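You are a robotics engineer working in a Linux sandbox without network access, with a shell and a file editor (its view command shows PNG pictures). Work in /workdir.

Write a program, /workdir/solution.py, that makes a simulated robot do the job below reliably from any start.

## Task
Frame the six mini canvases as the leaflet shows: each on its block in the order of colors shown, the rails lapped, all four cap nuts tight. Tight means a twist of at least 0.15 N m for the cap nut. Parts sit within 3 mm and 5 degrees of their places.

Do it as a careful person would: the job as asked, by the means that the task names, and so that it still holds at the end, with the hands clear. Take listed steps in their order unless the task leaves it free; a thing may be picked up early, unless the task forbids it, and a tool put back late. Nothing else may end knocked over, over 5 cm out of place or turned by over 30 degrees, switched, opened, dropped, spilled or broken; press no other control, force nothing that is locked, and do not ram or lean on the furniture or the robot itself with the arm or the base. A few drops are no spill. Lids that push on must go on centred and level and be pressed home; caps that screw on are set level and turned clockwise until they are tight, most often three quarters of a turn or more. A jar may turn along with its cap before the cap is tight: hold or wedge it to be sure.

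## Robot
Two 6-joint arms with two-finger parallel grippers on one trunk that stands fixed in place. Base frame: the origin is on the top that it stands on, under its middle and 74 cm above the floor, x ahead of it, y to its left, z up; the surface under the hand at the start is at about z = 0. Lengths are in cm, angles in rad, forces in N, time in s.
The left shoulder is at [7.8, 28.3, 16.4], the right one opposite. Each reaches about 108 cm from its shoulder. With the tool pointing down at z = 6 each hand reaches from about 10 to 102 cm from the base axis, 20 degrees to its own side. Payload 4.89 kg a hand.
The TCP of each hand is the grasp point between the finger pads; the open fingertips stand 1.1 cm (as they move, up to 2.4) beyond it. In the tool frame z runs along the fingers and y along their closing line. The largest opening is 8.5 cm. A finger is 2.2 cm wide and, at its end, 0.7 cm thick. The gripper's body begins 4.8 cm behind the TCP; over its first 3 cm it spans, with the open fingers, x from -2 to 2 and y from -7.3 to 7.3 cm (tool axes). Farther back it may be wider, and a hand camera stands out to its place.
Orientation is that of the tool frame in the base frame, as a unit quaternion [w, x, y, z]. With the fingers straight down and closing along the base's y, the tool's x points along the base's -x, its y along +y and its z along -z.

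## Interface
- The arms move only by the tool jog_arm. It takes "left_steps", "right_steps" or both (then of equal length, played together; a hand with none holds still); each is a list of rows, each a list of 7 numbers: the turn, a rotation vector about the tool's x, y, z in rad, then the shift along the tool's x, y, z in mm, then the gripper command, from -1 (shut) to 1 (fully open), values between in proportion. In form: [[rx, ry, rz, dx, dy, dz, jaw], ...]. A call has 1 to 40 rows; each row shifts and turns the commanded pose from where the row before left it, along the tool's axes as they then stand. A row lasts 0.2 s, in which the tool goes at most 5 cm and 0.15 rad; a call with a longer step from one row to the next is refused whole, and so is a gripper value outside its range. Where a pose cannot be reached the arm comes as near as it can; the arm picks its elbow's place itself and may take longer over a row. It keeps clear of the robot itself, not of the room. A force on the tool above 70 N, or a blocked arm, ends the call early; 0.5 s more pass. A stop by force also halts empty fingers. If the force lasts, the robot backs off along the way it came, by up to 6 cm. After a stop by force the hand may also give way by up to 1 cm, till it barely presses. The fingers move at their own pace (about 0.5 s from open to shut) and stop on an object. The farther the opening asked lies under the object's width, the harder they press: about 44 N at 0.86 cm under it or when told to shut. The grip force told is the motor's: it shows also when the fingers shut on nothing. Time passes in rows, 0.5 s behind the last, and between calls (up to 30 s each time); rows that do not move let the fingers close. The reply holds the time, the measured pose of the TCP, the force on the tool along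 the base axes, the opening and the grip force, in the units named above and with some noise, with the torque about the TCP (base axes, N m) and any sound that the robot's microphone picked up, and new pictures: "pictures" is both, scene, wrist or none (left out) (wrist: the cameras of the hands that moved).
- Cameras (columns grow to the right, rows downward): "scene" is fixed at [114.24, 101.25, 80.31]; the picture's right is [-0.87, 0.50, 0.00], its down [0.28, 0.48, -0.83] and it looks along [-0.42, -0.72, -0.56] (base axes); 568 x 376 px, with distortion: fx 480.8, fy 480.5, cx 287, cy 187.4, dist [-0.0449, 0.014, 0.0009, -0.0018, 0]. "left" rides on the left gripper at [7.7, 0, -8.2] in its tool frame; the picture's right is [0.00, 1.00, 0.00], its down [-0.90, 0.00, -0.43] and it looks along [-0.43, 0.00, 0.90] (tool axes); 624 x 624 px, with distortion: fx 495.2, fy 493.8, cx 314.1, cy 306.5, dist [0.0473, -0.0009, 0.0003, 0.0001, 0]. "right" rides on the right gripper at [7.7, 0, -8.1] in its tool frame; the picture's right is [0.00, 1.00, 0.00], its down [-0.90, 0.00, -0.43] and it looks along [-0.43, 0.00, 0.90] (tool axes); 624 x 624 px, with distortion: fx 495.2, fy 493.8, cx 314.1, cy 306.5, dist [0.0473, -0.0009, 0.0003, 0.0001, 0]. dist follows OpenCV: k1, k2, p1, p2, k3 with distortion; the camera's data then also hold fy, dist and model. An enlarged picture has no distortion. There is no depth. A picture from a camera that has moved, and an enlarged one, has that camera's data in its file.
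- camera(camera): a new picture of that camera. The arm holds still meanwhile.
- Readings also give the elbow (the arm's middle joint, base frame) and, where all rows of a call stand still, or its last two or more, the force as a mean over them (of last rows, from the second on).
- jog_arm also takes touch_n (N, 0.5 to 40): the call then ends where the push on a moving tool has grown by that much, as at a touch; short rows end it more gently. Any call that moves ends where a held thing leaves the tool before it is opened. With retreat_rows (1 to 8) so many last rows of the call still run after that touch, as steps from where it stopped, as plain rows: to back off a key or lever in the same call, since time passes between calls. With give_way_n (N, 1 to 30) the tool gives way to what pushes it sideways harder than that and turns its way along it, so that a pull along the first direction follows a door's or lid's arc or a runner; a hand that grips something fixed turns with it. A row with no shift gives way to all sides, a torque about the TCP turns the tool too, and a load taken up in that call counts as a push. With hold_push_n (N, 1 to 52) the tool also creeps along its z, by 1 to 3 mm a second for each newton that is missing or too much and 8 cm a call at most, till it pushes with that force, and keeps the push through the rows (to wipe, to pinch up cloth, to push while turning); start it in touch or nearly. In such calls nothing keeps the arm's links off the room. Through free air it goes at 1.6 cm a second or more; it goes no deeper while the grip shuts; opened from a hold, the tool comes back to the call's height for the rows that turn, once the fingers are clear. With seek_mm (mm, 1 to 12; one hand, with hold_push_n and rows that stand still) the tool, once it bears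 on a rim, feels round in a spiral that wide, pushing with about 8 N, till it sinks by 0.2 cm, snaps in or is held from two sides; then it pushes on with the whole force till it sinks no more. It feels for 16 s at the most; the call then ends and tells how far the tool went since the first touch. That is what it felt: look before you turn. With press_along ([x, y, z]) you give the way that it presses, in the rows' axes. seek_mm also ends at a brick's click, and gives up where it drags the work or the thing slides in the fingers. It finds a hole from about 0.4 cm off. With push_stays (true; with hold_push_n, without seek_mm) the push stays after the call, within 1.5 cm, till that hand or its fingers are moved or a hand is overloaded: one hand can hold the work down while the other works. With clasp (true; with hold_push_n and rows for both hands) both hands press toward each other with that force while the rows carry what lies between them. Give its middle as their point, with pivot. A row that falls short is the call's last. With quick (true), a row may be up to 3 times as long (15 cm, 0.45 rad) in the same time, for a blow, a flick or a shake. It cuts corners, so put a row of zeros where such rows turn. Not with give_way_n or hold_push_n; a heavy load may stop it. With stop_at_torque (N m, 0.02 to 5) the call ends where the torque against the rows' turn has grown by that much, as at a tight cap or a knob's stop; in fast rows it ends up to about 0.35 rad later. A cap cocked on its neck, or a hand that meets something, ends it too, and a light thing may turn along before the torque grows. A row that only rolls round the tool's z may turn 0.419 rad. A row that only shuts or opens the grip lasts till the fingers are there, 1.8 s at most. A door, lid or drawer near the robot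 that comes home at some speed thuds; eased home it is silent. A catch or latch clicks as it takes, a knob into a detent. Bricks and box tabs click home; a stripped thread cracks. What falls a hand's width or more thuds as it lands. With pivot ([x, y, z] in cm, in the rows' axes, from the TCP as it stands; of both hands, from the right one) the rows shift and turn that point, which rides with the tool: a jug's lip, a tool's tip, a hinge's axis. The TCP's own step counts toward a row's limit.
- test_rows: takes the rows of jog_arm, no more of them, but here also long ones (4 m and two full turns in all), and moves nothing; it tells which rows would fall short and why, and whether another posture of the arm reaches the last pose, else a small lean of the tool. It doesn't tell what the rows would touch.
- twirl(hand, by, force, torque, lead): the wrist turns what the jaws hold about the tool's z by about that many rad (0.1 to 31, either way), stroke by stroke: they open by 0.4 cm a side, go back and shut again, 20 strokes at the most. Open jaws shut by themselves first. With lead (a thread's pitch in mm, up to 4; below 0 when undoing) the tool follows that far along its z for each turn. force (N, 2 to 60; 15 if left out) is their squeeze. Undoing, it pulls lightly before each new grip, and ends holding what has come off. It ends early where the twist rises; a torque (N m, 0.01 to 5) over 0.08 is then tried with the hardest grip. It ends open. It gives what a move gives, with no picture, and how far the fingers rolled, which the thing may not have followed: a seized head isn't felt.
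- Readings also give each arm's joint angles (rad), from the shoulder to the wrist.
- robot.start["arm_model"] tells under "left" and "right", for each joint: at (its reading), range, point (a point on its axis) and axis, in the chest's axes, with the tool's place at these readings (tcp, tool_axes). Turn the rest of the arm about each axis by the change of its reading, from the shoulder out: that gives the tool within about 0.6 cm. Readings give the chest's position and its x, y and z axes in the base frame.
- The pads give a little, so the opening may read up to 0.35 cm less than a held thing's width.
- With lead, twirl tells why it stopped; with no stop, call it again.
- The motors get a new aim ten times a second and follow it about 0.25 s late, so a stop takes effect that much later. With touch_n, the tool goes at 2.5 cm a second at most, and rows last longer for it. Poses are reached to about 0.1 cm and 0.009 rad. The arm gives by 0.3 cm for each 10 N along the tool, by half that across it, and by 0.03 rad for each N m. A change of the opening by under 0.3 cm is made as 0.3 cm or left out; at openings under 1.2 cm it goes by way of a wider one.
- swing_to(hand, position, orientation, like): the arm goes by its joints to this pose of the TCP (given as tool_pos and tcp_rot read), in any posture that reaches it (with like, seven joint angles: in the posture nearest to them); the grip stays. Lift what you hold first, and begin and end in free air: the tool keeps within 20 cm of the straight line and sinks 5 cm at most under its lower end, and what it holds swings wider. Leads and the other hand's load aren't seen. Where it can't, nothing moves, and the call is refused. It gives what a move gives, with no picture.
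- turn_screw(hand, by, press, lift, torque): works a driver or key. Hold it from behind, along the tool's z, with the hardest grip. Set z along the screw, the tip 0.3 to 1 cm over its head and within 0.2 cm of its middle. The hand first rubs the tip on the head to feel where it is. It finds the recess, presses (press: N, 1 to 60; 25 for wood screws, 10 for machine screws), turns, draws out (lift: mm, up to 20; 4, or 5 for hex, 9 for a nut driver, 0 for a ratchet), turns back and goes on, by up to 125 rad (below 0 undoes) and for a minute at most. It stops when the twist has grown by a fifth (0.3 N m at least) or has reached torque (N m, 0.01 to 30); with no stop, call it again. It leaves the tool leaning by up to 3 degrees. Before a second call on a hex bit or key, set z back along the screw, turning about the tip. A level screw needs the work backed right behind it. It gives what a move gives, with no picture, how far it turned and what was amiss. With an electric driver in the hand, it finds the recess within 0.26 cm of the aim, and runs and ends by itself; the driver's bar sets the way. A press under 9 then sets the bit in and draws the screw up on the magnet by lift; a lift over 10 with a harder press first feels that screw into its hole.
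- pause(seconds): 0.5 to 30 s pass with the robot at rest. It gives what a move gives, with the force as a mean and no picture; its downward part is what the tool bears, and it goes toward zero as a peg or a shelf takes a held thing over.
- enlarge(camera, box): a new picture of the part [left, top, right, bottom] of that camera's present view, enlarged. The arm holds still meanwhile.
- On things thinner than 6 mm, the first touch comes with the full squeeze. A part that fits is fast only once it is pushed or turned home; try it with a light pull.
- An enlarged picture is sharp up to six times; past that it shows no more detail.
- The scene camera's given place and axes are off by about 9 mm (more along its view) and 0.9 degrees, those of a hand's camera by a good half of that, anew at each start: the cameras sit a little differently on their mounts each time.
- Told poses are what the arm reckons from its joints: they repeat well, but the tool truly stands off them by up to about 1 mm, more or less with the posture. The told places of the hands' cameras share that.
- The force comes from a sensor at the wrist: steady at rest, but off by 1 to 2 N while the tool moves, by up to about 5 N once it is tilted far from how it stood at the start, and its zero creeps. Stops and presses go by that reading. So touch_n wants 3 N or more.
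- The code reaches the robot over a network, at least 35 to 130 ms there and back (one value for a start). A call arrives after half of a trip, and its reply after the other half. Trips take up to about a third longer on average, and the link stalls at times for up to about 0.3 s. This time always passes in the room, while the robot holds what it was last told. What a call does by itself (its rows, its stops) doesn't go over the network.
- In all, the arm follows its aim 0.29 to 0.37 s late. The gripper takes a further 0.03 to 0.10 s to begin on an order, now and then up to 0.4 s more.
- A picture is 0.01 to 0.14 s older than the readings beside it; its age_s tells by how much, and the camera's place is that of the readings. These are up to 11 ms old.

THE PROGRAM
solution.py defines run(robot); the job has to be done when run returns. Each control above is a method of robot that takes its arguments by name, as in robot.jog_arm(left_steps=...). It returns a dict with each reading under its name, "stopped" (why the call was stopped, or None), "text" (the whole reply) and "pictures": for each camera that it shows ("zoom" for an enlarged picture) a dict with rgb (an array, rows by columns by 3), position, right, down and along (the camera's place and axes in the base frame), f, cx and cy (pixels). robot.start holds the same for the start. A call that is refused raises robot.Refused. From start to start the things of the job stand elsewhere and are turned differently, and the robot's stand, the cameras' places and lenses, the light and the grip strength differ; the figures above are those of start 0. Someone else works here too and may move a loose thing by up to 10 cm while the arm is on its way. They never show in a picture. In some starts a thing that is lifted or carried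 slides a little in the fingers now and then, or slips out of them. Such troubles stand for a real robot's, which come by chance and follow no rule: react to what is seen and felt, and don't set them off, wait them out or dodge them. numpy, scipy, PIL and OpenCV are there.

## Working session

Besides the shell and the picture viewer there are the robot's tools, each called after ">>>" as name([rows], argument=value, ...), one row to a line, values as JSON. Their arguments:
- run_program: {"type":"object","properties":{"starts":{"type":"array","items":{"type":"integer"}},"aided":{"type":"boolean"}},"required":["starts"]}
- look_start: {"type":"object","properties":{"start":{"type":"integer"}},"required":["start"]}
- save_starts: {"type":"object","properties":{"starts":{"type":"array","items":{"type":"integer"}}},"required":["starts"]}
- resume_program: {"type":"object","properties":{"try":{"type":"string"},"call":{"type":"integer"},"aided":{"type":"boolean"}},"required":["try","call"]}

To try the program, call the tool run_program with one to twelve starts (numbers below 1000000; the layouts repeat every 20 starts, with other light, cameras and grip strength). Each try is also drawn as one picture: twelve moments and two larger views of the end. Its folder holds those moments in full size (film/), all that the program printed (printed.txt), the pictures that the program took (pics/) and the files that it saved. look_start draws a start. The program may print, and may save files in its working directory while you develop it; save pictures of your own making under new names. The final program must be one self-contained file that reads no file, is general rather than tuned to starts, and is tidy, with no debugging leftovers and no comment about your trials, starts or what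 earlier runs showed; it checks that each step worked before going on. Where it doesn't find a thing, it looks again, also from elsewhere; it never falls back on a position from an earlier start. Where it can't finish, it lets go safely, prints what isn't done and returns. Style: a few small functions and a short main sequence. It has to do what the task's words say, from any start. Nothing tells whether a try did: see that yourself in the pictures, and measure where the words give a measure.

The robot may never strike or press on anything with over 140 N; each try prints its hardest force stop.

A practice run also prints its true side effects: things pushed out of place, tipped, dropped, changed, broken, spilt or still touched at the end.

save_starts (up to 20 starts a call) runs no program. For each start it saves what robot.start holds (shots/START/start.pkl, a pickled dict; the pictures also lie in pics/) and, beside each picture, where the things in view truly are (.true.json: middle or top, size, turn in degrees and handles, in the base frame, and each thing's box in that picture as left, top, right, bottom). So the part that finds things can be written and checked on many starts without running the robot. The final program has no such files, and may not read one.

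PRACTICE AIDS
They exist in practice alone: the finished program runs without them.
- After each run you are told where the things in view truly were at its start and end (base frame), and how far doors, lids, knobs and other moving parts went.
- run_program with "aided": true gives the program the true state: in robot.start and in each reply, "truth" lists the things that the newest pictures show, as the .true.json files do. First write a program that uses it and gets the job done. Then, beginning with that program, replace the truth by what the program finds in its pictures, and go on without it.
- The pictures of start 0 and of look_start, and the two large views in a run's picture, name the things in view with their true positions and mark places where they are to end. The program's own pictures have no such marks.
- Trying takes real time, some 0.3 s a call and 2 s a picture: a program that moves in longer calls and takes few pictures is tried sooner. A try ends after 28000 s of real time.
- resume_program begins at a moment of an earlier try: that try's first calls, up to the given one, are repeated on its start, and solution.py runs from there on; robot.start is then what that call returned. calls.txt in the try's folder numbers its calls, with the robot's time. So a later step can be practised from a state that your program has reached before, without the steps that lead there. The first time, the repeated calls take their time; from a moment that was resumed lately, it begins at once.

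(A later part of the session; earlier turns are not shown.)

```bash
cd /workdir && cat src/f_bench.py
```

```text
# ---------------------------------------------------------------- the work bench

class Unfinished(Exception):
    """The job cannot be carried on."""


def aimed(point, distance, yaw=0.0, pitch=0.0):
    """The tool pose whose camera looks at the point from this far."""
    facing = turn(z=yaw) @ DOWN @ turn(y=pitch)
    return shift(*point) @ facing @ shift(*-carry(CAMERA_IN_TOOL, [0, 0, distance]))


def resting(hand, aside):
    return flat(42, hand.sign * aside, 32) @ DOWN


class Bench:
    """The two hands, and all that is known of the things on the table.

    The steps, and the seated part of each step that is done, are given in the backboard's frame.
    """

    def __init__(self, robot):
        self.right, self.left = self.hands = Hand(robot, "right"), Hand(robot, "left")
        self.board = self.leaflet = self.leaflet_home = None
        self.steps, self.seated, self.loose, self.homes = [], {}, [], []
        self.surveys, self.tried = 0, []

    @property
    def to_do(self):
        return [step for step in self.steps if step not in self.seated]

    def other(self, hand):
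        return self.left if hand is self.right else self.right

    def fixed(self):
        return [self.board, *riding(self.board.pose, self.seated.values())]

    def seated_canvases(self):
        return [(step, part) for step, part in zip(self.seated, self.fixed()[1:]) if step.shape is CANVAS]

    def others(self, part):
        return [*self.fixed(), *(other for other in self.loose if other is not part)]

    def clearance(self, hand, poses):
        """How far the arm and its load stay from the leaflet at these tool poses."""
        if not self.leaflet:
            return np.inf
        load = corners_of(hand.grip.part.shape.boxes_at(inv(hand.grip.hold))) if hand.grip else np.zeros((1, 3))
        load_room = distance_to_boxes(np.concatenate([carry(pose, load) for pose in poses]), self.leaflet.boxes())
        return min(hand.arm.clearance(np.array(poses), self.leaflet.boxes()).min(), load_room.min())

    def go(self, hand, target):
        """Take a hand to a pose above the work, by a higher way if the arm would brush the leaflet."""
        ways = [[shift(z=rise) @ hand.pose, shift(z=rise) @ target] for rise in (0, 8, 16)]
        way = max(ways, key=lambda way: min(self.clearance(hand, hand.arm.line(*way)), LEAFLET_ROOM))
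        hand.move(*([] if way is ways[0] else way), target)

    def drawn_in(self, hand, pose):
        """A pose at the hand's own side, drawn in till the shoulder no longer swings against the leaflet."""
        poses = [shift(y=-hand.sign * way) @ pose for way in range(0, 17, 4)]
        return max(poses, key=lambda pose: min(self.clearance(hand, [pose]), LEAFLET_ROOM))

    def park(self, hand, aside=40):
        rest = self.drawn_in(hand, resting(hand, aside))
        if self.leaflet and gap(hand.pose, rest) > 1:
            hand.move(shift(z=max(14 - hand.pose[2, 3], 0)) @ hand.pose)
            self.go(hand, rest)

    def travel(self, hand, target):
        self.park(self.other(hand))
        self.go(hand, target)

    def look(self, hand, pose):
        self.travel(hand, pose)
        return hand.look()

    def look_round(self, hand, poses):
        """Views from those of the poses that the arm can take up."""
        return [self.look(hand, pose) for pose in poses if self.clearance(hand, [pose]) > LEAFLET_ROOM]

    def look_closely(self, hand, tool):
        """Two near views of what lies under this tool pose; the hand ends hovering over it."""
        side = np.sign(tool[:3, 1] @ (hand.arm.base - tool[:3, 3]))
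        return [self.look(hand, tool @ shift(0, 5 * side, -HOVER - 4)), self.look(hand, tool @ shift(z=-HOVER))]

    def follow_board(self, views, covering):
        """Take up any slight shift of the backboard: by the whole frame first, then by its own edges."""
        frame = Thing("frame", frame_shape(self.seated.values()), self.board.pose)
        frame = fit(frame, views, (0.5, 0.5, 0, 0, 0, 0.02), [covering], tries=3)
        if frame.score < 0.45:
            raise Setback("the backboard is not where it was")
        others = [covering, *riding(frame.pose, self.seated.values())]
        self.board = fit(self.board.at(frame.pose), views, (0.08, 0.08, 0, 0, 0, 0.003), others, tries=0)


# ---------------------------------------------------------------- the leaflet

def view_leaflet(bench):
    """Find the leaflet, from more places if need be; gives the views."""
    views = []
    for point, distance, yaw in (((23, 3, 13), 52, 2.5), ((23, -8, 13), 50, 2.7), ((23, 12, 13), 48, 2.3)):
        views.append(bench.look(bench.right, aimed(point, distance, yaw, -0.45)))
        bench.leaflet = find_leaflet(views)
        if bench.leaflet.score > 0.7:
            return views
    raise Unfinished("the leaflet cannot be seen")


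def leaflet_hold(bench, goal):
    """The left hand's hold on the leaflet's top edge: near its middle, but with the wrist beside the trunk."""
    def awkwardness(hold):
        tools = np.array([bench.leaflet.pose, goal]) @ hold
        return 10 * max(-2 - tools[:, 1, 3].min(), 0) + abs(hold[0, 3]) + 2 * np.abs(bench.left.arm.roll(tools)).max()

    edge = shift(0, LEAFLET_HEIGHT / 2 - 0.6, -0.15) @ turn(x=PI / 2)
    return min((shift(along) @ edge @ turn(z=flip) for along in range(-14, 15) for flip in (0, PI)), key=awkwardness)


def carry_leaflet(bench, goal):
    """Take the leaflet by its top edge and stand it at this pose."""
    hand, hold = bench.left, leaflet_hold(bench, goal)
    tool = bench.leaflet.pose @ hold
    bench.park(bench.right, 28)
    hand.open_to(FULL_OPENING)
    bench.go(hand, shift(10, 0, 8) @ tool)
    hand.move(shift(z=5) @ tool, shift(z=2.5) @ tool)
    if not hand.feel(tool):
        hand.open_to(0)
        hand.glide(shift(z=0.6) @ tool, step=0.5)
        hand.glide(shift(z=0.6) @ goal @ hold, step=1.5)
        hand.glide(shift(z=-0.6) @ hand.pose, step=0.4, touch_n=4)
        hand.open_to(FULL_OPENING)
    hand.glide(shift(z=5) @ hand.pose, step=2)
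    hand.glide(shift(10, 0, 3) @ hand.pose)
    bench.leaflet = bench.leaflet.at(goal)


def move_leaflet(bench, goal):
    """See to it that the leaflet stands at this pose."""
    def seen_within(leeway):
        view_leaflet(bench)
        return np.linalg.norm(bench.leaflet.points() - carry(goal, LEAFLET.points), axis=1).max() < leeway

    if seen_within(1.0):
        return
    for _ in range(3):
        carry_leaflet(bench, goal)
        if seen_within(2.5):
            return
    raise Setback("the leaflet does not come along")


def leaflet_places(bench):
    """Where the leaflet may stand, between the shoulders and the work."""
    def front(pose):
        return carry(pose, LEAFLET.points)[:, 0].max()

    def is_free(place):
        off_arms = min(hand.arm.clearance(resting(hand, 40)[None], LEAFLET.boxes_at(place))[0] for hand in bench.hands)
        return off_arms > 1.8 and room(LEAFLET.boxes_at(place, 2)[:1], bench.others(None)) > 0

    places = [leaflet_at(*place)
              for place in product(np.arange(19, 26.1, 1.75), range(-6, 7, 2), (-0.2, -0.1, 0, 0.1, 0.2))]
    return [place for place in places if front(place) < max(front(bench.leaflet_home), 33) and is_free(place)]


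def make_room(bench, hand, poses, later=()):
    """Stand the leaflet aside if it would hinder the arm at these poses, or the other arm in giving way to it.

    The new place best leaves the later poses free too.
    """
    def merit(place):
        spare = hand.arm.clearance(np.array([*poses, *later]), LEAFLET.boxes_at(place))
        return (min(*spare[:len(poses)], 2.0) + 0.3 * np.clip(spare[len(poses):], -2, 1.5).sum()
                - 0.05 * gap(place, bench.leaflet.pose) - swing(place, bench.leaflet.pose))

    other = bench.other(hand)
    rest = resting(other, np.clip(25 + max(other.sign * pose[1, 3] for pose in poses), 28, 40))
    if min(bench.clearance(hand, poses), bench.clearance(other, [rest])) < LEAFLET_ROOM:
        move_leaflet(bench, max(leaflet_places(bench), key=merit, default=bench.leaflet.pose))
    if bench.clearance(hand, poses) < 0:
        raise Setback("the leaflet is in the arm's way")


# ---------------------------------------------------------------- looking over the table

def view_table(bench):
    """Views of the whole table, from other places each time; once the frame is begun, also into and behind it."""
    ahead, aside, height = ((0, 0, 28), (4, -5, 24), (-3, 2, 33))[bench.surveys % 3]
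    bench.surveys += 1
    views = []
    for hand in bench.hands:
        hand.open_to(FULL_OPENING)
        places = [(46, 3), (58, 5), (46, 20), (58, 22), (58, 38), (46, 38)]
        poses = [flat(x + ahead, hand.sign * (y + aside), height) @ DOWN for x, y in places]
        poses = [bench.drawn_in(hand, pose) for pose in poses]
        if bench.seated:
            poses[:0] = [aimed(bench.board.pose[:3, 3] + [x, 0, 2], 30, -1.5 * hand.sign) for x in (-12, 14)]
        views += bench.look_round(hand, poses)
    return views


def view_backboard(bench):
    """Find the backboard; gives the views."""
    for _ in range(3):
        views = view_table(bench)
        board = find_backboard(views, bench.seated.values(), bench.board)
        if board and board.score > 0.3:
            bench.board = board
            return views
    raise Unfinished("the backboard cannot be seen")


def learn_camera(bench, hand):
    """Calibrate a hand's camera on the bare backboard."""
    for _ in range(3):
        middle = bench.board.pose[:3, 3] + [0, 0, 2]
        poses = [aimed(middle + [dx, dy, 0], distance, yaw) for dx, dy, distance, yaw in
                 ((-2, -7, 32, 0), (0, 0, 21, -1.4), (0, 0, 30, -1.4), (-2, 7, 32, 0), (0, 0, 30, 1.4), (0, 0, 21, 1.4))]
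        make_room(bench, hand, poses)
        bench.board, misfit = calibrate(hand.camera, bench.look_round(hand, poses), bench.board)
        if misfit < 0.8:
            return
        view_backboard(bench)
    raise Unfinished(f"the {hand.side} camera cannot be calibrated")


def review_canvases(bench, views):
    """Put back on the list any seated canvas that has been knocked off its block; one that is covered has to wait."""
    for step, canvas in bench.seated_canvases():
        if not (bench.loose and room(canvas.boxes(0.5), bench.loose) < 0):
            del bench.seated[step]
            seen = identify(CANVAS, canvas.pose, views, bench.others(None))
            if seen.score > LIKELY and sits(seen, bench.board.pose @ step.pose, 0.55):
                bench.seated[step] = canvas.at(inv(bench.board.pose) @ canvas.pose)


def survey(bench, views=None):
    """Find the parts that are still to go in, looking again while some are missing."""
    for _ in range(3):
        views = views or view_backboard(bench)
        bench.loose = find_parts(views, riding(bench.board.pose, bench.to_do), [*bench.fixed(), bench.leaflet])
        review_canvases(bench, views)
        if len(bench.loose) == len(bench.to_do):
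            return
        views = None
```

```bash
cd /workdir && awk '$2>1380 && $2<2200' runs/035_start15694/calls.txt | awk '{printf "%s:%s:%s ", $1,$2,$4}' | fold -w 200 | head -80; ls runs/035_start15694/pics | sed -n '1,6p'
```

```text
546:1431.7:twirl 547:1433.1:jog_arm 548:1434.6:jog_arm 549:1499.2:twirl 550:1500.7:jog_arm 551:1502.1:jog_arm 552:1503.6:jog_arm 553:1559.8:twirl 554:1560.7:jog_arm 555:1561.8:jog_arm 556:1563.0:jog_a
rm 557:1564.3:jog_arm 558:1564.4:camera 559:1565.5:jog_arm 560:1565.5:camera 561:1567.7:jog_arm 562:1568.6:jog_arm 563:1571.5:jog_arm 564:1574.6:jog_arm 565:1574.7:camera 566:1576.8:jog_arm 567:1576.8
:camera 568:1580.1:jog_arm 569:1580.2:camera 570:1581.7:jog_arm 571:1581.8:camera 572:1583.5:jog_arm 573:1583.5:camera 574:1585.2:jog_arm 575:1585.2:camera 576:1586.9:jog_arm 577:1587.0:camera 578:158
8.5:jog_arm 579:1588.6:camera 580:1589.9:jog_arm 581:1590.8:jog_arm 582:1591.8:jog_arm 583:1594.9:jog_arm 584:1595.0:camera 585:1597.3:jog_arm 586:1597.4:camera 587:1600.7:jog_arm 588:1600.7:camera 58
9:1602.4:jog_arm 590:1602.5:camera 591:1605.0:jog_arm 592:1605.1:camera 593:1607.5:jog_arm 594:1607.5:camera 595:1609.9:jog_arm 596:1609.9:camera 597:1611.5:jog_arm 598:1611.5:camera 599:1642.4:jog_ar
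m 600:1643.3:jog_arm 601:1644.4:jog_arm 602:1647.5:jog_arm 603:1647.6:camera 604:1649.7:jog_arm 605:1649.7:camera 606:1653.2:jog_arm 607:1653.4:camera 608:1654.9:jog_arm 609:1655.0:camera 610:1656.7:j
og_arm 611:1656.7:camera 612:1658.2:jog_arm 613:1658.3:camera 614:1660.0:jog_arm 615:1660.1:camera 616:1661.6:jog_arm 617:1661.6:camera 618:1662.5:jog_arm 619:1663.4:jog_arm 620:1664.9:jog_arm 621:166
8.2:jog_arm 622:1668.2:camera 623:1671.2:jog_arm 624:1671.3:camera 625:1675.7:jog_arm 626:1675.7:camera 627:1677.2:jog_arm 628:1677.3:camera 629:1679.2:jog_arm 630:1679.2:camera 631:1680.7:jog_arm 632
:1680.8:camera 633:1682.5:jog_arm 634:1682.6:camera 635:1683.9:jog_arm 636:1683.9:camera 637:1714.8:jog_arm 638:1715.8:jog_arm 639:1717.2:jog_arm 640:1720.3:jog_arm 641:1720.4:camera 642:1722.5:jog_ar
m 643:1722.6:camera 644:1725.8:jog_arm 645:1725.9:camera 646:1727.4:jog_arm 647:1727.5:camera 648:1729.2:jog_arm 649:1729.2:camera 650:1730.7:jog_arm 651:1730.8:camera 652:1732.5:jog_arm 653:1732.5:ca
mera 654:1733.8:jog_arm 655:1733.9:camera 656:1734.8:jog_arm 657:1735.7:jog_arm 658:1736.6:jog_arm 659:1739.7:jog_arm 660:1739.7:camera 661:1742.0:jog_arm 662:1742.0:camera 663:1745.3:jog_arm 664:1745
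.4:camera 665:1746.9:jog_arm 666:1747.0:camera 667:1748.7:jog_arm 668:1748.7:camera 669:1751.1:jog_arm 670:1751.2:camera 671:1752.8:jog_arm 672:1752.9:camera 673:1755.0:jog_arm 674:1755.1:camera 675:1
786.0:jog_arm 676:1786.9:jog_arm 677:1787.8:jog_arm 678:1791.1:jog_arm 679:1791.2:camera 680:1793.5:jog_arm 681:1793.5:camera 682:1797.0:jog_arm 683:1797.1:camera 684:1798.6:jog_arm 685:1798.6:camera 
686:1800.5:jog_arm 687:1800.6:camera 688:1802.1:jog_arm 689:1802.1:camera 690:1803.8:jog_arm 691:1803.9:camera 692:1805.4:jog_arm 693:1805.4:camera 694:1806.3:jog_arm 695:1807.2:jog_arm 696:1808.3:jog
_arm 697:1811.6:jog_arm 698:1811.6:camera 699:1814.6:jog_arm 700:1814.7:camera 701:1818.2:jog_arm 702:1818.2:camera 703:1819.7:jog_arm 704:1819.8:camera 705:1822.3:jog_arm 706:1822.4:camera 707:1824.7
:jog_arm 708:1824.8:camera 709:1826.4:jog_arm 710:1826.5:camera 711:1828.9:jog_arm 712:1828.9:camera 713:1859.8:jog_arm 714:1860.8:jog_arm 715:1861.8:jog_arm 716:1865.2:jog_arm 717:1865.2:camera 718:1
867.3:jog_arm 719:1867.4:camera 720:1870.9:jog_arm 721:1870.9:camera 722:1872.4:jog_arm 723:1872.5:camera 724:1874.3:jog_arm 725:1874.4:camera 726:1875.9:jog_arm 727:1875.9:camera 728:1877.4:jog_arm 7
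29:1877.5:camera 730:1879.0:jog_arm 731:1879.0:camera 732:1879.9:jog_arm 733:1880.8:jog_arm 734:1882.3:jog_arm 735:1885.6:jog_arm 736:1885.6:camera 737:1887.8:jog_arm 738:1887.9:camera 739:1891.4:jog_
arm 740:1891.5:camera 741:1893.8:jog_arm 742:1893.9:camera 743:1896.5:jog_arm 744:1896.5:camera 745:1899.0:jog_arm 746:1899.0:camera 747:1900.7:jog_arm 748:1900.8:camera 749:1902.9:jog_arm 750:1903.0:
camera 751:1933.8:jog_arm 752:1934.8:jog_arm 753:1936.3:jog_arm 754:1939.6:jog_arm 755:1939.6:camera 756:1941.8:jog_arm 757:1941.8:camera 758:1945.1:jog_arm 759:1945.2:camera 760:1946.9:jog_arm 761:19
47.0:camera 762:1948.7:jog_arm 763:1948.7:camera 764:1950.4:jog_arm 765:1950.5:camera 766:1952.2:jog_arm 767:1952.2:camera 768:1953.5:jog_arm 769:1953.6:camera 770:1954.5:jog_arm 771:1955.4:jog_arm 77
2:1956.3:jog_arm 773:1959.7:jog_arm 774:1959.8:camera 775:1961.9:jog_arm 776:1961.9:camera 777:1965.5:jog_arm 778:1965.6:camera 779:1968.0:jog_arm 780:1968.0:camera 781:1970.6:jog_arm 782:1970.6:camer
a 783:1972.1:jog_arm 784:1972.2:camera 785:1973.7:jog_arm 786:1973.7:camera 787:1975.2:jog_arm 788:1975.3:camera 789:2006.2:jog_arm 790:2007.1:jog_arm 791:2008.1:jog_arm 792:2011.5:jog_arm 793:2011.6:
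camera 794:2013.7:jog_arm 795:2013.7:camera 796:2017.2:jog_arm 797:2017.3:camera 798:2018.8:jog_arm 799:2018.9:camera 800:2020.6:jog_arm 801:2020.6:camera 802:2022.1:jog_arm 803:2022.2:camera 804:2023
.9:jog_arm 805:2023.9:camera 806:2025.4:jog_arm 807:2025.5:camera 808:2026.4:jog_arm 809:2027.3:jog_arm 810:2028.4:jog_arm 811:2031.9:jog_arm 812:2032.0:camera 813:2035.0:jog_arm 814:2035.0:camera 815
:2038.7:jog_arm 816:2038.8:camera 817:2040.2:jog_arm 818:2040.3:camera 819:2042.2:jog_arm 820:2042.2:camera 821:2043.7:jog_arm 822:2043.8:camera 823:2045.7:jog_arm 824:2045.7:camera 825:2047.9:jog_arm
 826:2047.9:camera 827:2078.8:jog_arm 828:2080.6:jog_arm 829:2081.7:jog_arm 830:2085.0:jog_arm 831:2085.0:camera 832:2088.3:jog_arm 833:2088.4:camera 834:2089.9:jog_arm 835:2089.9:camera 836:2091.8:jo
g_arm 837:2091.9:camera 838:2093.4:jog_arm 839:2093.4:camera 840:2095.1:jog_arm 841:2095.1:camera 842:2096.6:jog_arm 843:2096.7:camera 844:2097.6:jog_arm 845:2098.5:jog_arm 846:2100.0:jog_arm 847:2103
.3:jog_arm 848:2103.3:camera 849:2105.4:jog_arm 850:2105.5:camera 851:2109.0:jog_arm 852:2109.1:camera 853:2110.6:jog_arm 854:2110.6:camera 855:2112.5:jog_arm 856:2112.5:camera 857:2114.0:jog_arm 858:
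2114.1:camera 859:2115.8:jog_arm 860:2115.8:camera 861:2117.1:jog_arm 862:2117.2:camera 863:2148.1:jog_arm 864:2149.0:jog_arm 865:2150.5:jog_arm 866:2153.8:jog_arm 867:2153.8:camera 868:2156.9:jog_arm
 869:2157.0:camera 870:2158.5:jog_arm 871:2158.5:camera 872:2160.4:jog_arm 873:2160.4:camera 874:2161.9:jog_arm 875:2162.0:camera 876:2163.9:jog_arm 877:2164.0:camera 878:2165.3:jog_arm 879:2165.3:cam
era 880:2166.2:jog_arm 881:2167.1:jog_arm 882:2168.0:jog_arm 883:2171.3:jog_arm 884:2171.3:camera 885:2173.5:jog_arm 886:2173.6:camera 887:2177.2:jog_arm 888:2177.2:camera 889:2178.7:jog_arm 890:2178.
8:camera 891:2181.4:jog_arm 892:2181.4:camera 893:2183.8:jog_arm 894:2183.8:camera 895:2185.5:jog_arm 896:2185.6:camera 897:2187.7:jog_arm 898:2187.8:camera 000_left.json
000_left.png
000_right.json
000_right.png
000_scene.json
000_scene.png
```

```bash
cd /workdir && awk '$1>=505 && $1<=562' runs/035_start15694/calls.txt | awk '{printf "%s:%s:%s ", $1,$2,$4}' | fold -w 200; echo; ls runs/035_start15694/pics | grep png | tr '\n' ' ' | fold -w 200 | head -30; cat runs/035_start15694/pics/100_*.json | head -c 900; cat dev/mont.py
```

```text
505:1097.6:jog_arm 506:1101.2:jog_arm 507:1101.3:camera 508:1102.7:jog_arm 509:1104.2:jog_arm 510:1105.6:jog_arm 511:1106.7:jog_arm 512:1108.2:jog_arm 513:1169.6:twirl 514:1171.1:jog_arm 515:1172.6:jo
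g_arm 516:1174.1:jog_arm 517:1175.5:jog_arm 518:1234.9:twirl 519:1236.3:jog_arm 520:1270.8:twirl 521:1271.7:jog_arm 522:1272.8:jog_arm 523:1274.1:jog_arm 524:1275.5:jog_arm 525:1275.5:camera 526:1276.
6:jog_arm 527:1276.7:camera 528:1279.4:jog_arm 529:1282.8:jog_arm 530:1282.8:camera 531:1284.8:jog_arm 532:1284.9:camera 533:1286.5:jog_arm 534:1288.6:jog_arm 535:1289.7:jog_arm 536:1291.2:jog_arm 537
:1292.4:jog_arm 538:1292.5:camera 539:1293.9:jog_arm 540:1295.3:jog_arm 541:1296.8:jog_arm 542:1297.9:jog_arm 543:1299.4:jog_arm 544:1361.2:twirl 545:1362.7:jog_arm 546:1431.7:twirl 547:1433.1:jog_arm
 548:1434.6:jog_arm 549:1499.2:twirl 550:1500.7:jog_arm 551:1502.1:jog_arm 552:1503.6:jog_arm 553:1559.8:twirl 554:1560.7:jog_arm 555:1561.8:jog_arm 556:1563.0:jog_arm 557:1564.3:jog_arm 558:1564.4:ca
mera 559:1565.5:jog_arm 560:1565.5:camera 561:1567.7:jog_arm 562:1568.6:jog_arm 
000_left.png 000_right.png 000_scene.png 003_right.png 009_right.png 011_right.png 013_right.png 016_right.png 018_right.png 020_right.png 026_left.png 028_left.png 031_left.png 033_left.png 035_left.
png 038_left.png 043_right.png 046_right.png 048_right.png 050_right.png 053_right.png 055_right.png 058_right.png 063_left.png 066_left.png 068_left.png 070_left.png 073_left.png 075_left.png 079_lef
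t.png 081_left.png 090_left.png 1000_right.png 1002_right.png 1004_right.png 1006_right.png 1008_right.png 100_left.png 1010_right.png 1015_left.png 1017_left.png 1019_left.png 1021_left.png 1023_left
.png 1025_left.png 1027_left.png 1029_left.png 102_left.png 1034_right.png 1036_right.png 1038_right.png 1040_right.png 1042_right.png 1044_right.png 1046_right.png 1051_left.png 1053_left.png 1055_le
ft.png 1057_left.png 1059_left.png 1061_left.png 1063_left.png 1065_left.png 106_left.png 1071_right.png 1073_right.png 1075_right.png 1077_right.png 1079_right.png 1081_right.png 1083_right.png 1088_
left.png 108_left.png 1090_left.png 1092_left.png 1094_left.png 1096_left.png 1098_left.png 1100_left.png 1102_left.png 1107_right.png 1109_right.png 1111_right.png 1113_right.png 1115_right.png 1117_
right.png 1119_right.png 1124_left.png 1126_left.png 1128_left.png 1130_left.png 1132_left.png 1134_left.png 1136_left.png 1138_left.png 1144_right.png 1146_right.png 1148_right.png 1150_right.png 115
2_right.png 1154_right.png 1156_right.png 1161_left.png 1163_left.png 1165_left.png 1167_left.png 1169_left.png 1171_left.png 1173_left.png 1175_left.png 1180_right.png 1182_right.png 1184_right.png 1
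186_right.png 1188_right.png 1190_right.png 1192_right.png 1197_left.png 1199_left.png 1201_left.png 1203_left.png 1205_left.png 1207_left.png 1209_left.png 1211_left.png 1217_right.png 1219_right.png
 1221_right.png 1223_right.png 1225_right.png 1227_right.png 1229_right.png 1234_left.png 1236_left.png 1238_left.png 1240_left.png 1242_left.png 1244_left.png 1246_left.png 1248_left.png 1253_right.p
ng 1255_right.png 1257_right.png 1259_right.png 1261_right.png 1263_right.png 1265_right.png 126_right.png 1270_left.png 1272_left.png 1274_left.png 1276_left.png 1278_left.png 1280_left.png 1282_left
.png 1284_left.png 128_right.png 1290_right.png 1292_right.png 1294_right.png 1296_right.png 1298_right.png 1300_right.png 1302_right.png 1307_left.png 1309_left.png 130_right.png 1311_left.png 1313_l
eft.png 1315_left.png 1317_left.png 1319_left.png 1321_left.png 1326_right.png 1328_right.png 1330_right.png 1332_right.png 1334_right.png 1336_right.png 1338_right.png 133_right.png 1343_left.png 134
5_left.png 1347_left.png 1349_left.png 1351_left.png 1353_left.png 1355_left.png 1357_left.png 135_right.png 1362_right.png 1364_right.png 1366_right.png 1368_right.png 1370_right.png 1372_right.png 1
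375_right.png 137_right.png 1380_left.png 1382_left.png 1384_left.png 1386_left.png 1388_left.png 1390_left.png 1392_left.png 1394_left.png 1399_right.png 139_right.png 1401_right.png 1403_right.png 1
405_right.png 1407_right.png 1409_right.png 1411_right.png 1416_left.png 1418_left.png 141_right.png 1420_left.png 1422_left.png 1424_left.png 1426_left.png 1428_left.png 1430_left.png 1435_right.png 
1437_right.png 1439_right.png 1441_right.png 1443_right.png 1445_right.png 1447_right.png 1452_left.png 1454_left.png 1456_left.png 1458_left.png 1460_left.png 1463_left.png 1465_left.png 1467_left.pn
g 1472_right.png 1474_right.png 1476_right.png 1478_right.png 147_left.png 1480_right.png 1482_right.png 1484_right.png 1489_left.png 1491_left.png 1493_left.png 1495_left.png 1497_left.png 1499_left.
png 149_left.png 1501_left.png 1503_left.png 1507_right.png 151_left.png 154_left.png 156_left.png 158_left.png 160_left.png 162_left.png 166_left.png 168_left.png 178_left.png 188_left.png 190_left.p
ng 193_left.png 195_left.png 202_left.png 214_left.png 216_left.png 219_left.png 221_left.png 228_left.png 239_left.png 242_left.png 245_left.png 247_left.png 259_right.png 261_right.png 263_right.png
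 265_right.png 267_right.png 269_right.png 271_right.png 273_right.png 279_left.png 281_left.png 283_left.png 285_left.png 287_left.png 289_left.png 291_left.png 293_left.png 297_left.png 299_left.png
 306_left.png 317_left.png 319_left.png 322_left.png 324_left.png 331_left.png 343_left.png 345_left.png 350_right.png 352_right.png 361_right.png 375_right.png 377_right.png 380_right.png 382_right.p
ng 391_right.png 403_right.png 405_right.png 408_right.png 410_right.png 419_right.png 432_right.png 434_right.png 437_right.png 439_right.png 447_right.png 460_right.png 462_right.png 468_left.png 47
0_left.png 479_left.png 499_left.png 501_left.png 505_left.png 507_left.png 516_left.png 537_left.png 539_left.png 543_left.png 545_left.png 554_left.png 574_left.png 576_left.png 579_left.png 581_lef
t.png 587_left.png 610_left.png 612_left.png 617_right.png 619_right.png 621_right.png 623_right.png 625_right.png 627_right.png 629_right.png 631_right.png 636_left.png 638_left.png 640_left.png 642_
left.png 644_left.png 646_left.png 648_left.png 650_left.png 656_right.png 658_right.png 660_right.png 662_right.png 664_right.png 666_right.png 668_right.png 670_right.png 675_left.png 677_left.png 6
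79_left.png 681_left.png 683_left.png 685_left.png 687_left.png 689_left.png 694_right.png 696_right.png 698_right.png 700_right.png 703_right.png 705_right.png 707_right.png 709_right.png 714_left.pn
g 716_left.png 718_left.png 720_left.png 722_left.png 724_left.png 726_left.png 728_left.png 733_right.png 735_right.png 737_right.png 739_right.png 741_right.png 743_right.png 745_right.png 747_right
.png 752_left.png 754_left.png 756_left.png 758_left.png 761_left.png 763_left.png 765_left.png 767_left.png 772_right.png 774_right.png 776_right.png 778_right.png 780_right.png 782_right.png 784_rig
ht.png 786_right.png 791_left.png 793_left.png 795_left.png 797_left.png 799_left.png 801_left.png 803_left.png 805_left.png 811_right.png 813_right.png 815_right.png 817_right.png 819_right.png 821_r
{"position": [55.22, 11.87, 22.18], "right": [0.9924, 0.1229, 0.002], "down": [0.1099, -0.8955, 0.4314], "along": [0.0549, -0.4279, -0.9022], "f": 495.2, "cx": 314.1, "cy": 306.5, "fy": 493.8, "dist": [0.0473, -0.0009, 0.0003, 0.0001, 0], "model": "radial", "age_s": 0.042}import sys, cv2, numpy as np, glob
def mont(files, out='dev/v.png', cols=3, size=None):
    ims = [cv2.imread(f) if isinstance(f, str) else f for f in files]
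    if size: ims = [cv2.resize(i, (size, int(size * i.shape[0] / i.shape[1])), interpolation=cv2.INTER_AREA if size < i.shape[1] else cv2.INTER_CUBIC) for i in ims]
    H = max(i.shape[0] for i in ims); W = max(i.shape[1] for i in ims)
    rows = (len(ims) + cols - 1) // cols
    M = np.zeros((H * rows, W * cols, 3), np.uint8)
    for k, i in enumerate(ims):
        y, x = k // cols * H, k % cols * W
        M[y:y + i.shape[0], x:x + i.shape[1]] = i
        if isinstance(files[k], str): cv2.putText(M, files[k].split('/')[-1], (x + 3, y + 14), 0, 0.45, (0, 255, 255), 1)
    cv2.imwrite(out, M)
if __name__ == '__main__':
    mont(sys.argv[3:], cols=int(sys.argv[1]), size=int(sys.argv[2]) or None)
```

```bash
cd /workdir && cat src/c_find.py
```

```text
# ---------------------------------------------------------------- finding things on the table

SURE, LIKELY = 0.75, 0.65
# How far to search for a part that lies square to the table, and for one that leans.
SPREADS = {CANVAS: ((0.4, 0.4, 0.4, 0, 0, 0.08), (0.4, 0.4, 0.5, 0.17, 0.15, 0.05)),
           NUT: ((0.4, 0.4, 0.5, 0, 0, 0.3), (0.3, 0.3, 0.3, 0.3, 0.3, 0.1)),
           **dict.fromkeys(RAILS, ((0.7, 0.3, 0.5, 0, 0, 0.015), (0.4, 0.3, 0.5, 0.15, 0.04, 0.01)))}
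FACE = np.array([(x, y, 0.5) for x in np.linspace(-0.4, 0.4, 9) for y in np.linspace(-0.4, 0.4, 7)])


class Overhead:
    """The views merged into a map of colours, as seen from above at one height; glare counts for little."""
    CELL, CORNER, CELLS = 0.25, np.array([24.0, -60.0]), (248, 496)

    def __init__(self, views, height):
        grid = np.dstack([np.indices(self.CELLS).transpose(1, 2, 0) * self.CELL + self.CORNER, np.full(self.CELLS, height)])
        self.grid, total, count = grid, np.zeros(grid.shape, np.float32), np.zeros(self.CELLS, np.float32)
        for view in views:
            colours = view.colours(grid)
            shown = view.shows(grid.reshape(-1, 3)).reshape(self.CELLS)
            weight = shown * (0.2 + np.linalg.norm(colours[..., :2], axis=2)) ** 3
            total += colours * weight[..., None]
            count += weight
        self.known = count > 0
        self.colours = total / np.maximum(count, 1e-6)[..., None]
        self.colours[~self.known] = np.median(self.colours[self.known], axis=0)

    def match(self, likeness, patches, yaw_step, apart, count, least):
        """The best places (x, y, yaw) for a pattern of patches (x, y, length, width, weight) on the map."""
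        radius = int(max(np.hypot(abs(x) + a / 2, abs(y) + b / 2) for x, y, a, b, _ in patches) / self.CELL) + 1
        cells = np.dstack([*np.indices((2 * radius + 1,) * 2) - radius, np.zeros((2 * radius + 1,) * 2)]) * self.CELL
        yaws, scores = np.arange(0, PI, yaw_step), []
        for yaw in yaws:
            local, kernel = carry(turn(z=-yaw), cells)[..., :2], 0
            for x, y, a, b, weight in patches:
                cover = np.clip((np.array([a, b]) / 2 - np.abs(local - [x, y])) / self.CELL + 0.5, 0, 1).prod(2)
                kernel = kernel + weight * cover / cover.sum()
            scores.append(cv2.filter2D(likeness.astype(np.float32), -1, kernel) * self.known)
        top, which, places = np.max(scores, 0), np.argmax(scores, 0), []
        while len(places) < count and top.max() > least:
            cell = np.unravel_index(top.argmax(), top.shape)
            x, y, yaw = *self.grid[cell][:2], yaws[which[cell]]
            places.append((x, y, yaw, top.max()))
            top[(np.abs(carry(inv(flat(x, y, 0, yaw)), self.grid)[..., :2]) < apart).all(2)] = 0
        return places


def surround(length, width, band, weight):
    """Patches that frame a rectangle."""
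    return [(s * (length + band) / 2, 0, band, width, weight / 4) for s in (-1, 1)] + \
           [(0, s * (width + band) / 2, length, band, weight / 4) for s in (-1, 1)]


def find_backboard(views, seated=(), before=None):
    """The backboard: where it was before, or by the dark grid that stays bare between the blocks."""
    top = Overhead(views, 2.2)
    warmth, redness, light = top.colours.transpose(2, 0, 1)
    table = np.median(top.colours[top.known], axis=0)
    dark = np.clip((table[2] + 0.2 - light) / 0.4, 0, 1) * np.clip(1.5 - np.hypot(warmth, redness) / 0.3, 0, 1)
    patches = [(x, 0, 1.6, 17, 0.2) for x in (-10.5, -3.5, 3.5, 10.5)] + [(0, 0, 22, 1.0, 0.2)]
    patches += [(x, y, 2.6, 4.6, -1 / 6) for x, y in BLOCKS]
    poses = [flat(x, y, 0, yaw) for x, y, yaw, _ in top.match(dark, patches, 0.05, (3, 3), 3, 0.1)]
    if before:
        poses = [before.pose, *(pose if swing(pose, before.pose) < PI / 2 else pose @ turn(z=PI) for pose in poses)]
    shape = frame_shape(seated)
    frame = best(fit(Thing("backboard", shape, pose), views, (0.7, 0.7, 0, 0, 0, 0.03), tries=3) for pose in poses)
    return frame and replace(frame, shape=BACKBOARD)


def leaflet_at(x, y, yaw):
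    """The sheet's pose for a leaflet whose foot has its middle at (x, y); at yaw 0 it faces away from the robot."""
    return flat(x, y, 0, yaw + PI / 2) @ LEAFLET_ON_FOOT


def find_leaflet(views):
    """The leaflet, by its pale sheet against what lies round it."""
    places = product(np.arange(12, 34), np.arange(-20, 22), np.arange(-0.5, 0.51, 0.05))
    poses = np.array([leaflet_at(*place) for place in places])
    rim = LEAFLET.points[::3]
    contrast = np.zeros(len(poses))
    for view, (margin, sign) in product(views, ((-1.0, 1), (1.0, -1))):
        ring = rim * (1 + 2 * margin / LEAFLET.size)
        warmth, redness, light = view.colours(ring @ poses[:, :3, :3].transpose(0, 2, 1) + poses[:, None, :3, 3]).T
        contrast += sign * (light - 1.5 * np.hypot(warmth, redness)).mean(0)
    likeliest = poses[np.argsort(-contrast)[:3]]
    return best(fit(Thing("leaflet", LEAFLET, pose), views, (0.8, 0.8, 0, 0, 0, 0.03)) for pose in likeliest)


def read_plan(views, leaflet):
    """The colour that the leaflet's view from above shows for each block."""
    patch = np.array([(x, y, 0) for x in np.linspace(-1.4, 1.4, 5) for y in np.linspace(-2.2, 2.2, 7)])
    cells = [carry(leaflet.pose @ PLAN_ON_LEAFLET, PLAN_SCALE * (patch + [x, y, 0])) for x, y in BLOCKS]
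    return [colour_at(cell, views) for cell in cells]


def colour_at(points, views, boxes=()):
    """The middling warmth, redness and lightness at those of the points that the views show."""
    seen = np.concatenate([view.colours(points[None])[0, view.shows(points, boxes)] for view in views])
    return np.median(seen, axis=0) if len(seen) else np.zeros(3)


def likely_places(top, shape):
    """Where the map's colours suggest a part of this shape; paint and brass lie off the woods' range of colours."""
    warmth, redness, _ = top.colours.transpose(2, 0, 1)
    wood = np.clip(0.92 * warmth + 0.38 * redness, 0, 0.62)
    paint = np.clip(np.hypot(warmth - 0.92 * wood, redness - 0.38 * wood) / 0.25, 0, 1)
    length, width, _ = shape.size
    if shape is CANVAS:
        likeness = np.maximum(paint, np.clip((warmth - 0.38) / 0.2, 0, 1))
        return top.match(likeness, [(0, 0, length, width, 1), *surround(length, width, 1, -0.6)], 0.13, (1, 1), 40, 0.4)
    if shape is NUT:
        likeness = np.clip((warmth - 0.4) / 0.3, 0, 1) * np.clip((0.42 * warmth - redness) / 0.1, 0, 1)
        return top.match(likeness, [(0, 0, 1.8, 1.8, 1), *surround(2.8, 2.8, 0.8, -0.7)], PI, (1.3, 1.3), 30, 0.2)
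    likeness = np.clip((warmth - 0.38) / 0.14, 0, 1) * (1 - 0.7 * paint)
    patches = [(0, 0, length, width, 0.6)]
    for side in (-1, 1):
        patches += [(side * (length / 2 - 1), 0, 2, 1.6, 0.2), (side * (length / 2 + 1.3), 0, 2, 1.6, -0.2),
                    (0, side * 1.7, length, 0.8, -0.15)]
    return top.match(likeness, patches, 0.02, (length / 2, 1.8), 8, 0.35)


def postures(shape):
    """The ways in which a part may lie, the usual one first."""
    if shape is NUT:
        return [turn(), *(turn(z=k * PI / 3) @ turn(y=PI / 2) for k in range(6)), turn(y=PI)]
    return [turn(x=k * PI / 2) for k in range(1 if shape is CANVAS else 4)]


def convinces(part, least):
    """Whether a part's score is good enough; a nut is small, so chance alone confirms more of its edges."""
    return part.score > least + 0.1 * (part.shape is NUT)


def thread_on_top(nut, views):
    """How much (0 to 1) the face taken for the nut's top shows the dark hole of its underside."""
    middle, ring = (carry(nut.pose, circle(radius, 0.7)) for radius in (0.12, 0.7))
    depths = [colour_at(ring, [view])[2] - colour_at(middle, [view])[2] for view in views
              if unit(view.pose[:3, 3] - middle[0]) @ nut.pose[:3, 2] > 0.3 and view.shows(ring).all()]
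    return np.clip(np.mean(depths) / 0.5, 0, 1) if depths else 0.0


def squared_up(nut):
    """The nut with its y axis level, and standing quite straight if it nearly does."""
    x, y, _ = nut.pose[:3, 2]
    yaw, tilt = (np.arctan2(y, x), lean(nut.pose)) if np.hypot(x, y) > 0.15 else (0, PI * round(lean(nut.pose) / PI))
    return nut.at(flat(*nut.pose[:3, 3], yaw) @ turn(y=tilt))


def locate(part, views, others, tries=4):
    """The part where the views show it, near its present pose; lying square to the table is the likelier case."""
    level, tilted = SPREADS[part.shape]
    axes = turn(z=heading(part.pose))[:3, :3]
    found = fit(part, views, level, others, axes, tries)
    if found.score < 0.9:
        leaning = fit(found, views, tilted, others, axes, tries)
        found = leaning if leaning.score > found.score + 0.045 else found
    if part.shape is NUT:
        return squared_up(found.at(found.pose, found.score - 0.4 * thread_on_top(found, views)))
    return found


def identify(shape, place, views, others):
    """The part of this shape that lies about at this place, in whichever posture fits best."""
    ends = carry(place, [(-shape.size[0] / 2, 0, 0), (shape.size[0] / 2, 0, 0)])
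    views = sorted([view for view in views if view.shows(ends).any()] or views, key=lambda view: gap(view.pose, place))[:4]
    found = []
    for posture in postures(shape):
        found.append(locate(Thing(NAMES[shape], shape, place @ posture), views, others))
        if found[-1].score > 0.88:
            break
    part = best(found)
    part.colour = colour_at(carry(part.pose, FACE * shape.size), views, boxes_of(others))
    return part


def ends_of(shape):
    return np.array([[-1, 0, 0], [1, 0, 0]]) * shape.size[0] / 2 * (shape is not NUT)


def sits(part, seat, leeway=0.3):
    """Whether the part is in this seat, or at most `leeway` above it."""
    off = carry(inv(seat) @ part.pose, ends_of(part.shape))
    aside = np.abs(np.abs(off) - np.abs(ends_of(part.shape)))[:, :2]
    return lean(part.pose) < 0.087 and aside.max() < 0.3 and -0.5 < off[:, 2].min() and off[:, 2].max() < leeway


def overlaps(shape, pose, things):
    """Whether a part at this pose would stand inside one of the things."""
    inner = np.array(list(product(np.linspace(-1, 1, 15), (-1, 0, 1), (0,)))) * (shape.size / 2 - 0.8)
    return distance_to_boxes(carry(pose, inner), boxes_of(things)).min() < -0.15


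def find_parts(views, seats, known):
    """The loose parts that the views show beside the known things, as many as there are seats; one may be in the first."""
    found = [part for seat in seats[:1] for part in [identify(seat.shape, seat.pose, views, known)] if convinces(part, SURE)]

    def fits_in(shape, pose):
        alike = [part for part in found if part.shape is shape]
        new = all(np.hypot(*(part.pose - pose)[:2, 3]) > 1.4 for part in alike)
        wanted = len(alike) < sum(seat.shape is shape for seat in seats)
        return new and wanted and not overlaps(shape, pose, [*known, *found])

    def credible(part, least):
        sunk = -distance_to_boxes(part.points(), boxes_of([*known, *found])).min()
        return convinces(part, least) and sunk < 0.3 and fits_in(part.shape, part.pose)

    maps = {height: Overhead(views, height) for height in (2.2, 4.2)}
    for shapes in (RAILS, (CANVAS,), (NUT,)):
        doubtful = []
        for height, top in maps.items():
            places = [(*place, shape) for shape in shapes for place in likely_places(top, shape)]
            for x, y, yaw, _, shape in sorted(places, key=lambda place: -place[3]):
                place = flat(x, y, height - 0.6, yaw)
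                if fits_in(shape, place) and sum(gap(part.pose, place) < 4 for part in doubtful) < 4:
                    part = identify(shape, place, views, [*known, *found])
                    (found if credible(part, SURE) else doubtful).append(part)
        for part in sorted(doubtful, key=lambda part: -part.score):
            if credible(part, LIKELY):
                found.append(part)
    return found
```

```bash
cd /workdir && P=runs/035_start15694/pics && python3 dev/mont.py 5 312 $P/{460_right,499_left,516_left,537_left,539_left,554_left,574_left,576_left,587_left,610_left,612_left,617_right,619_right,621_right,623_right,636_left,638_left,640_left,642_left,656_right}.png
```

```text
(no output)
```

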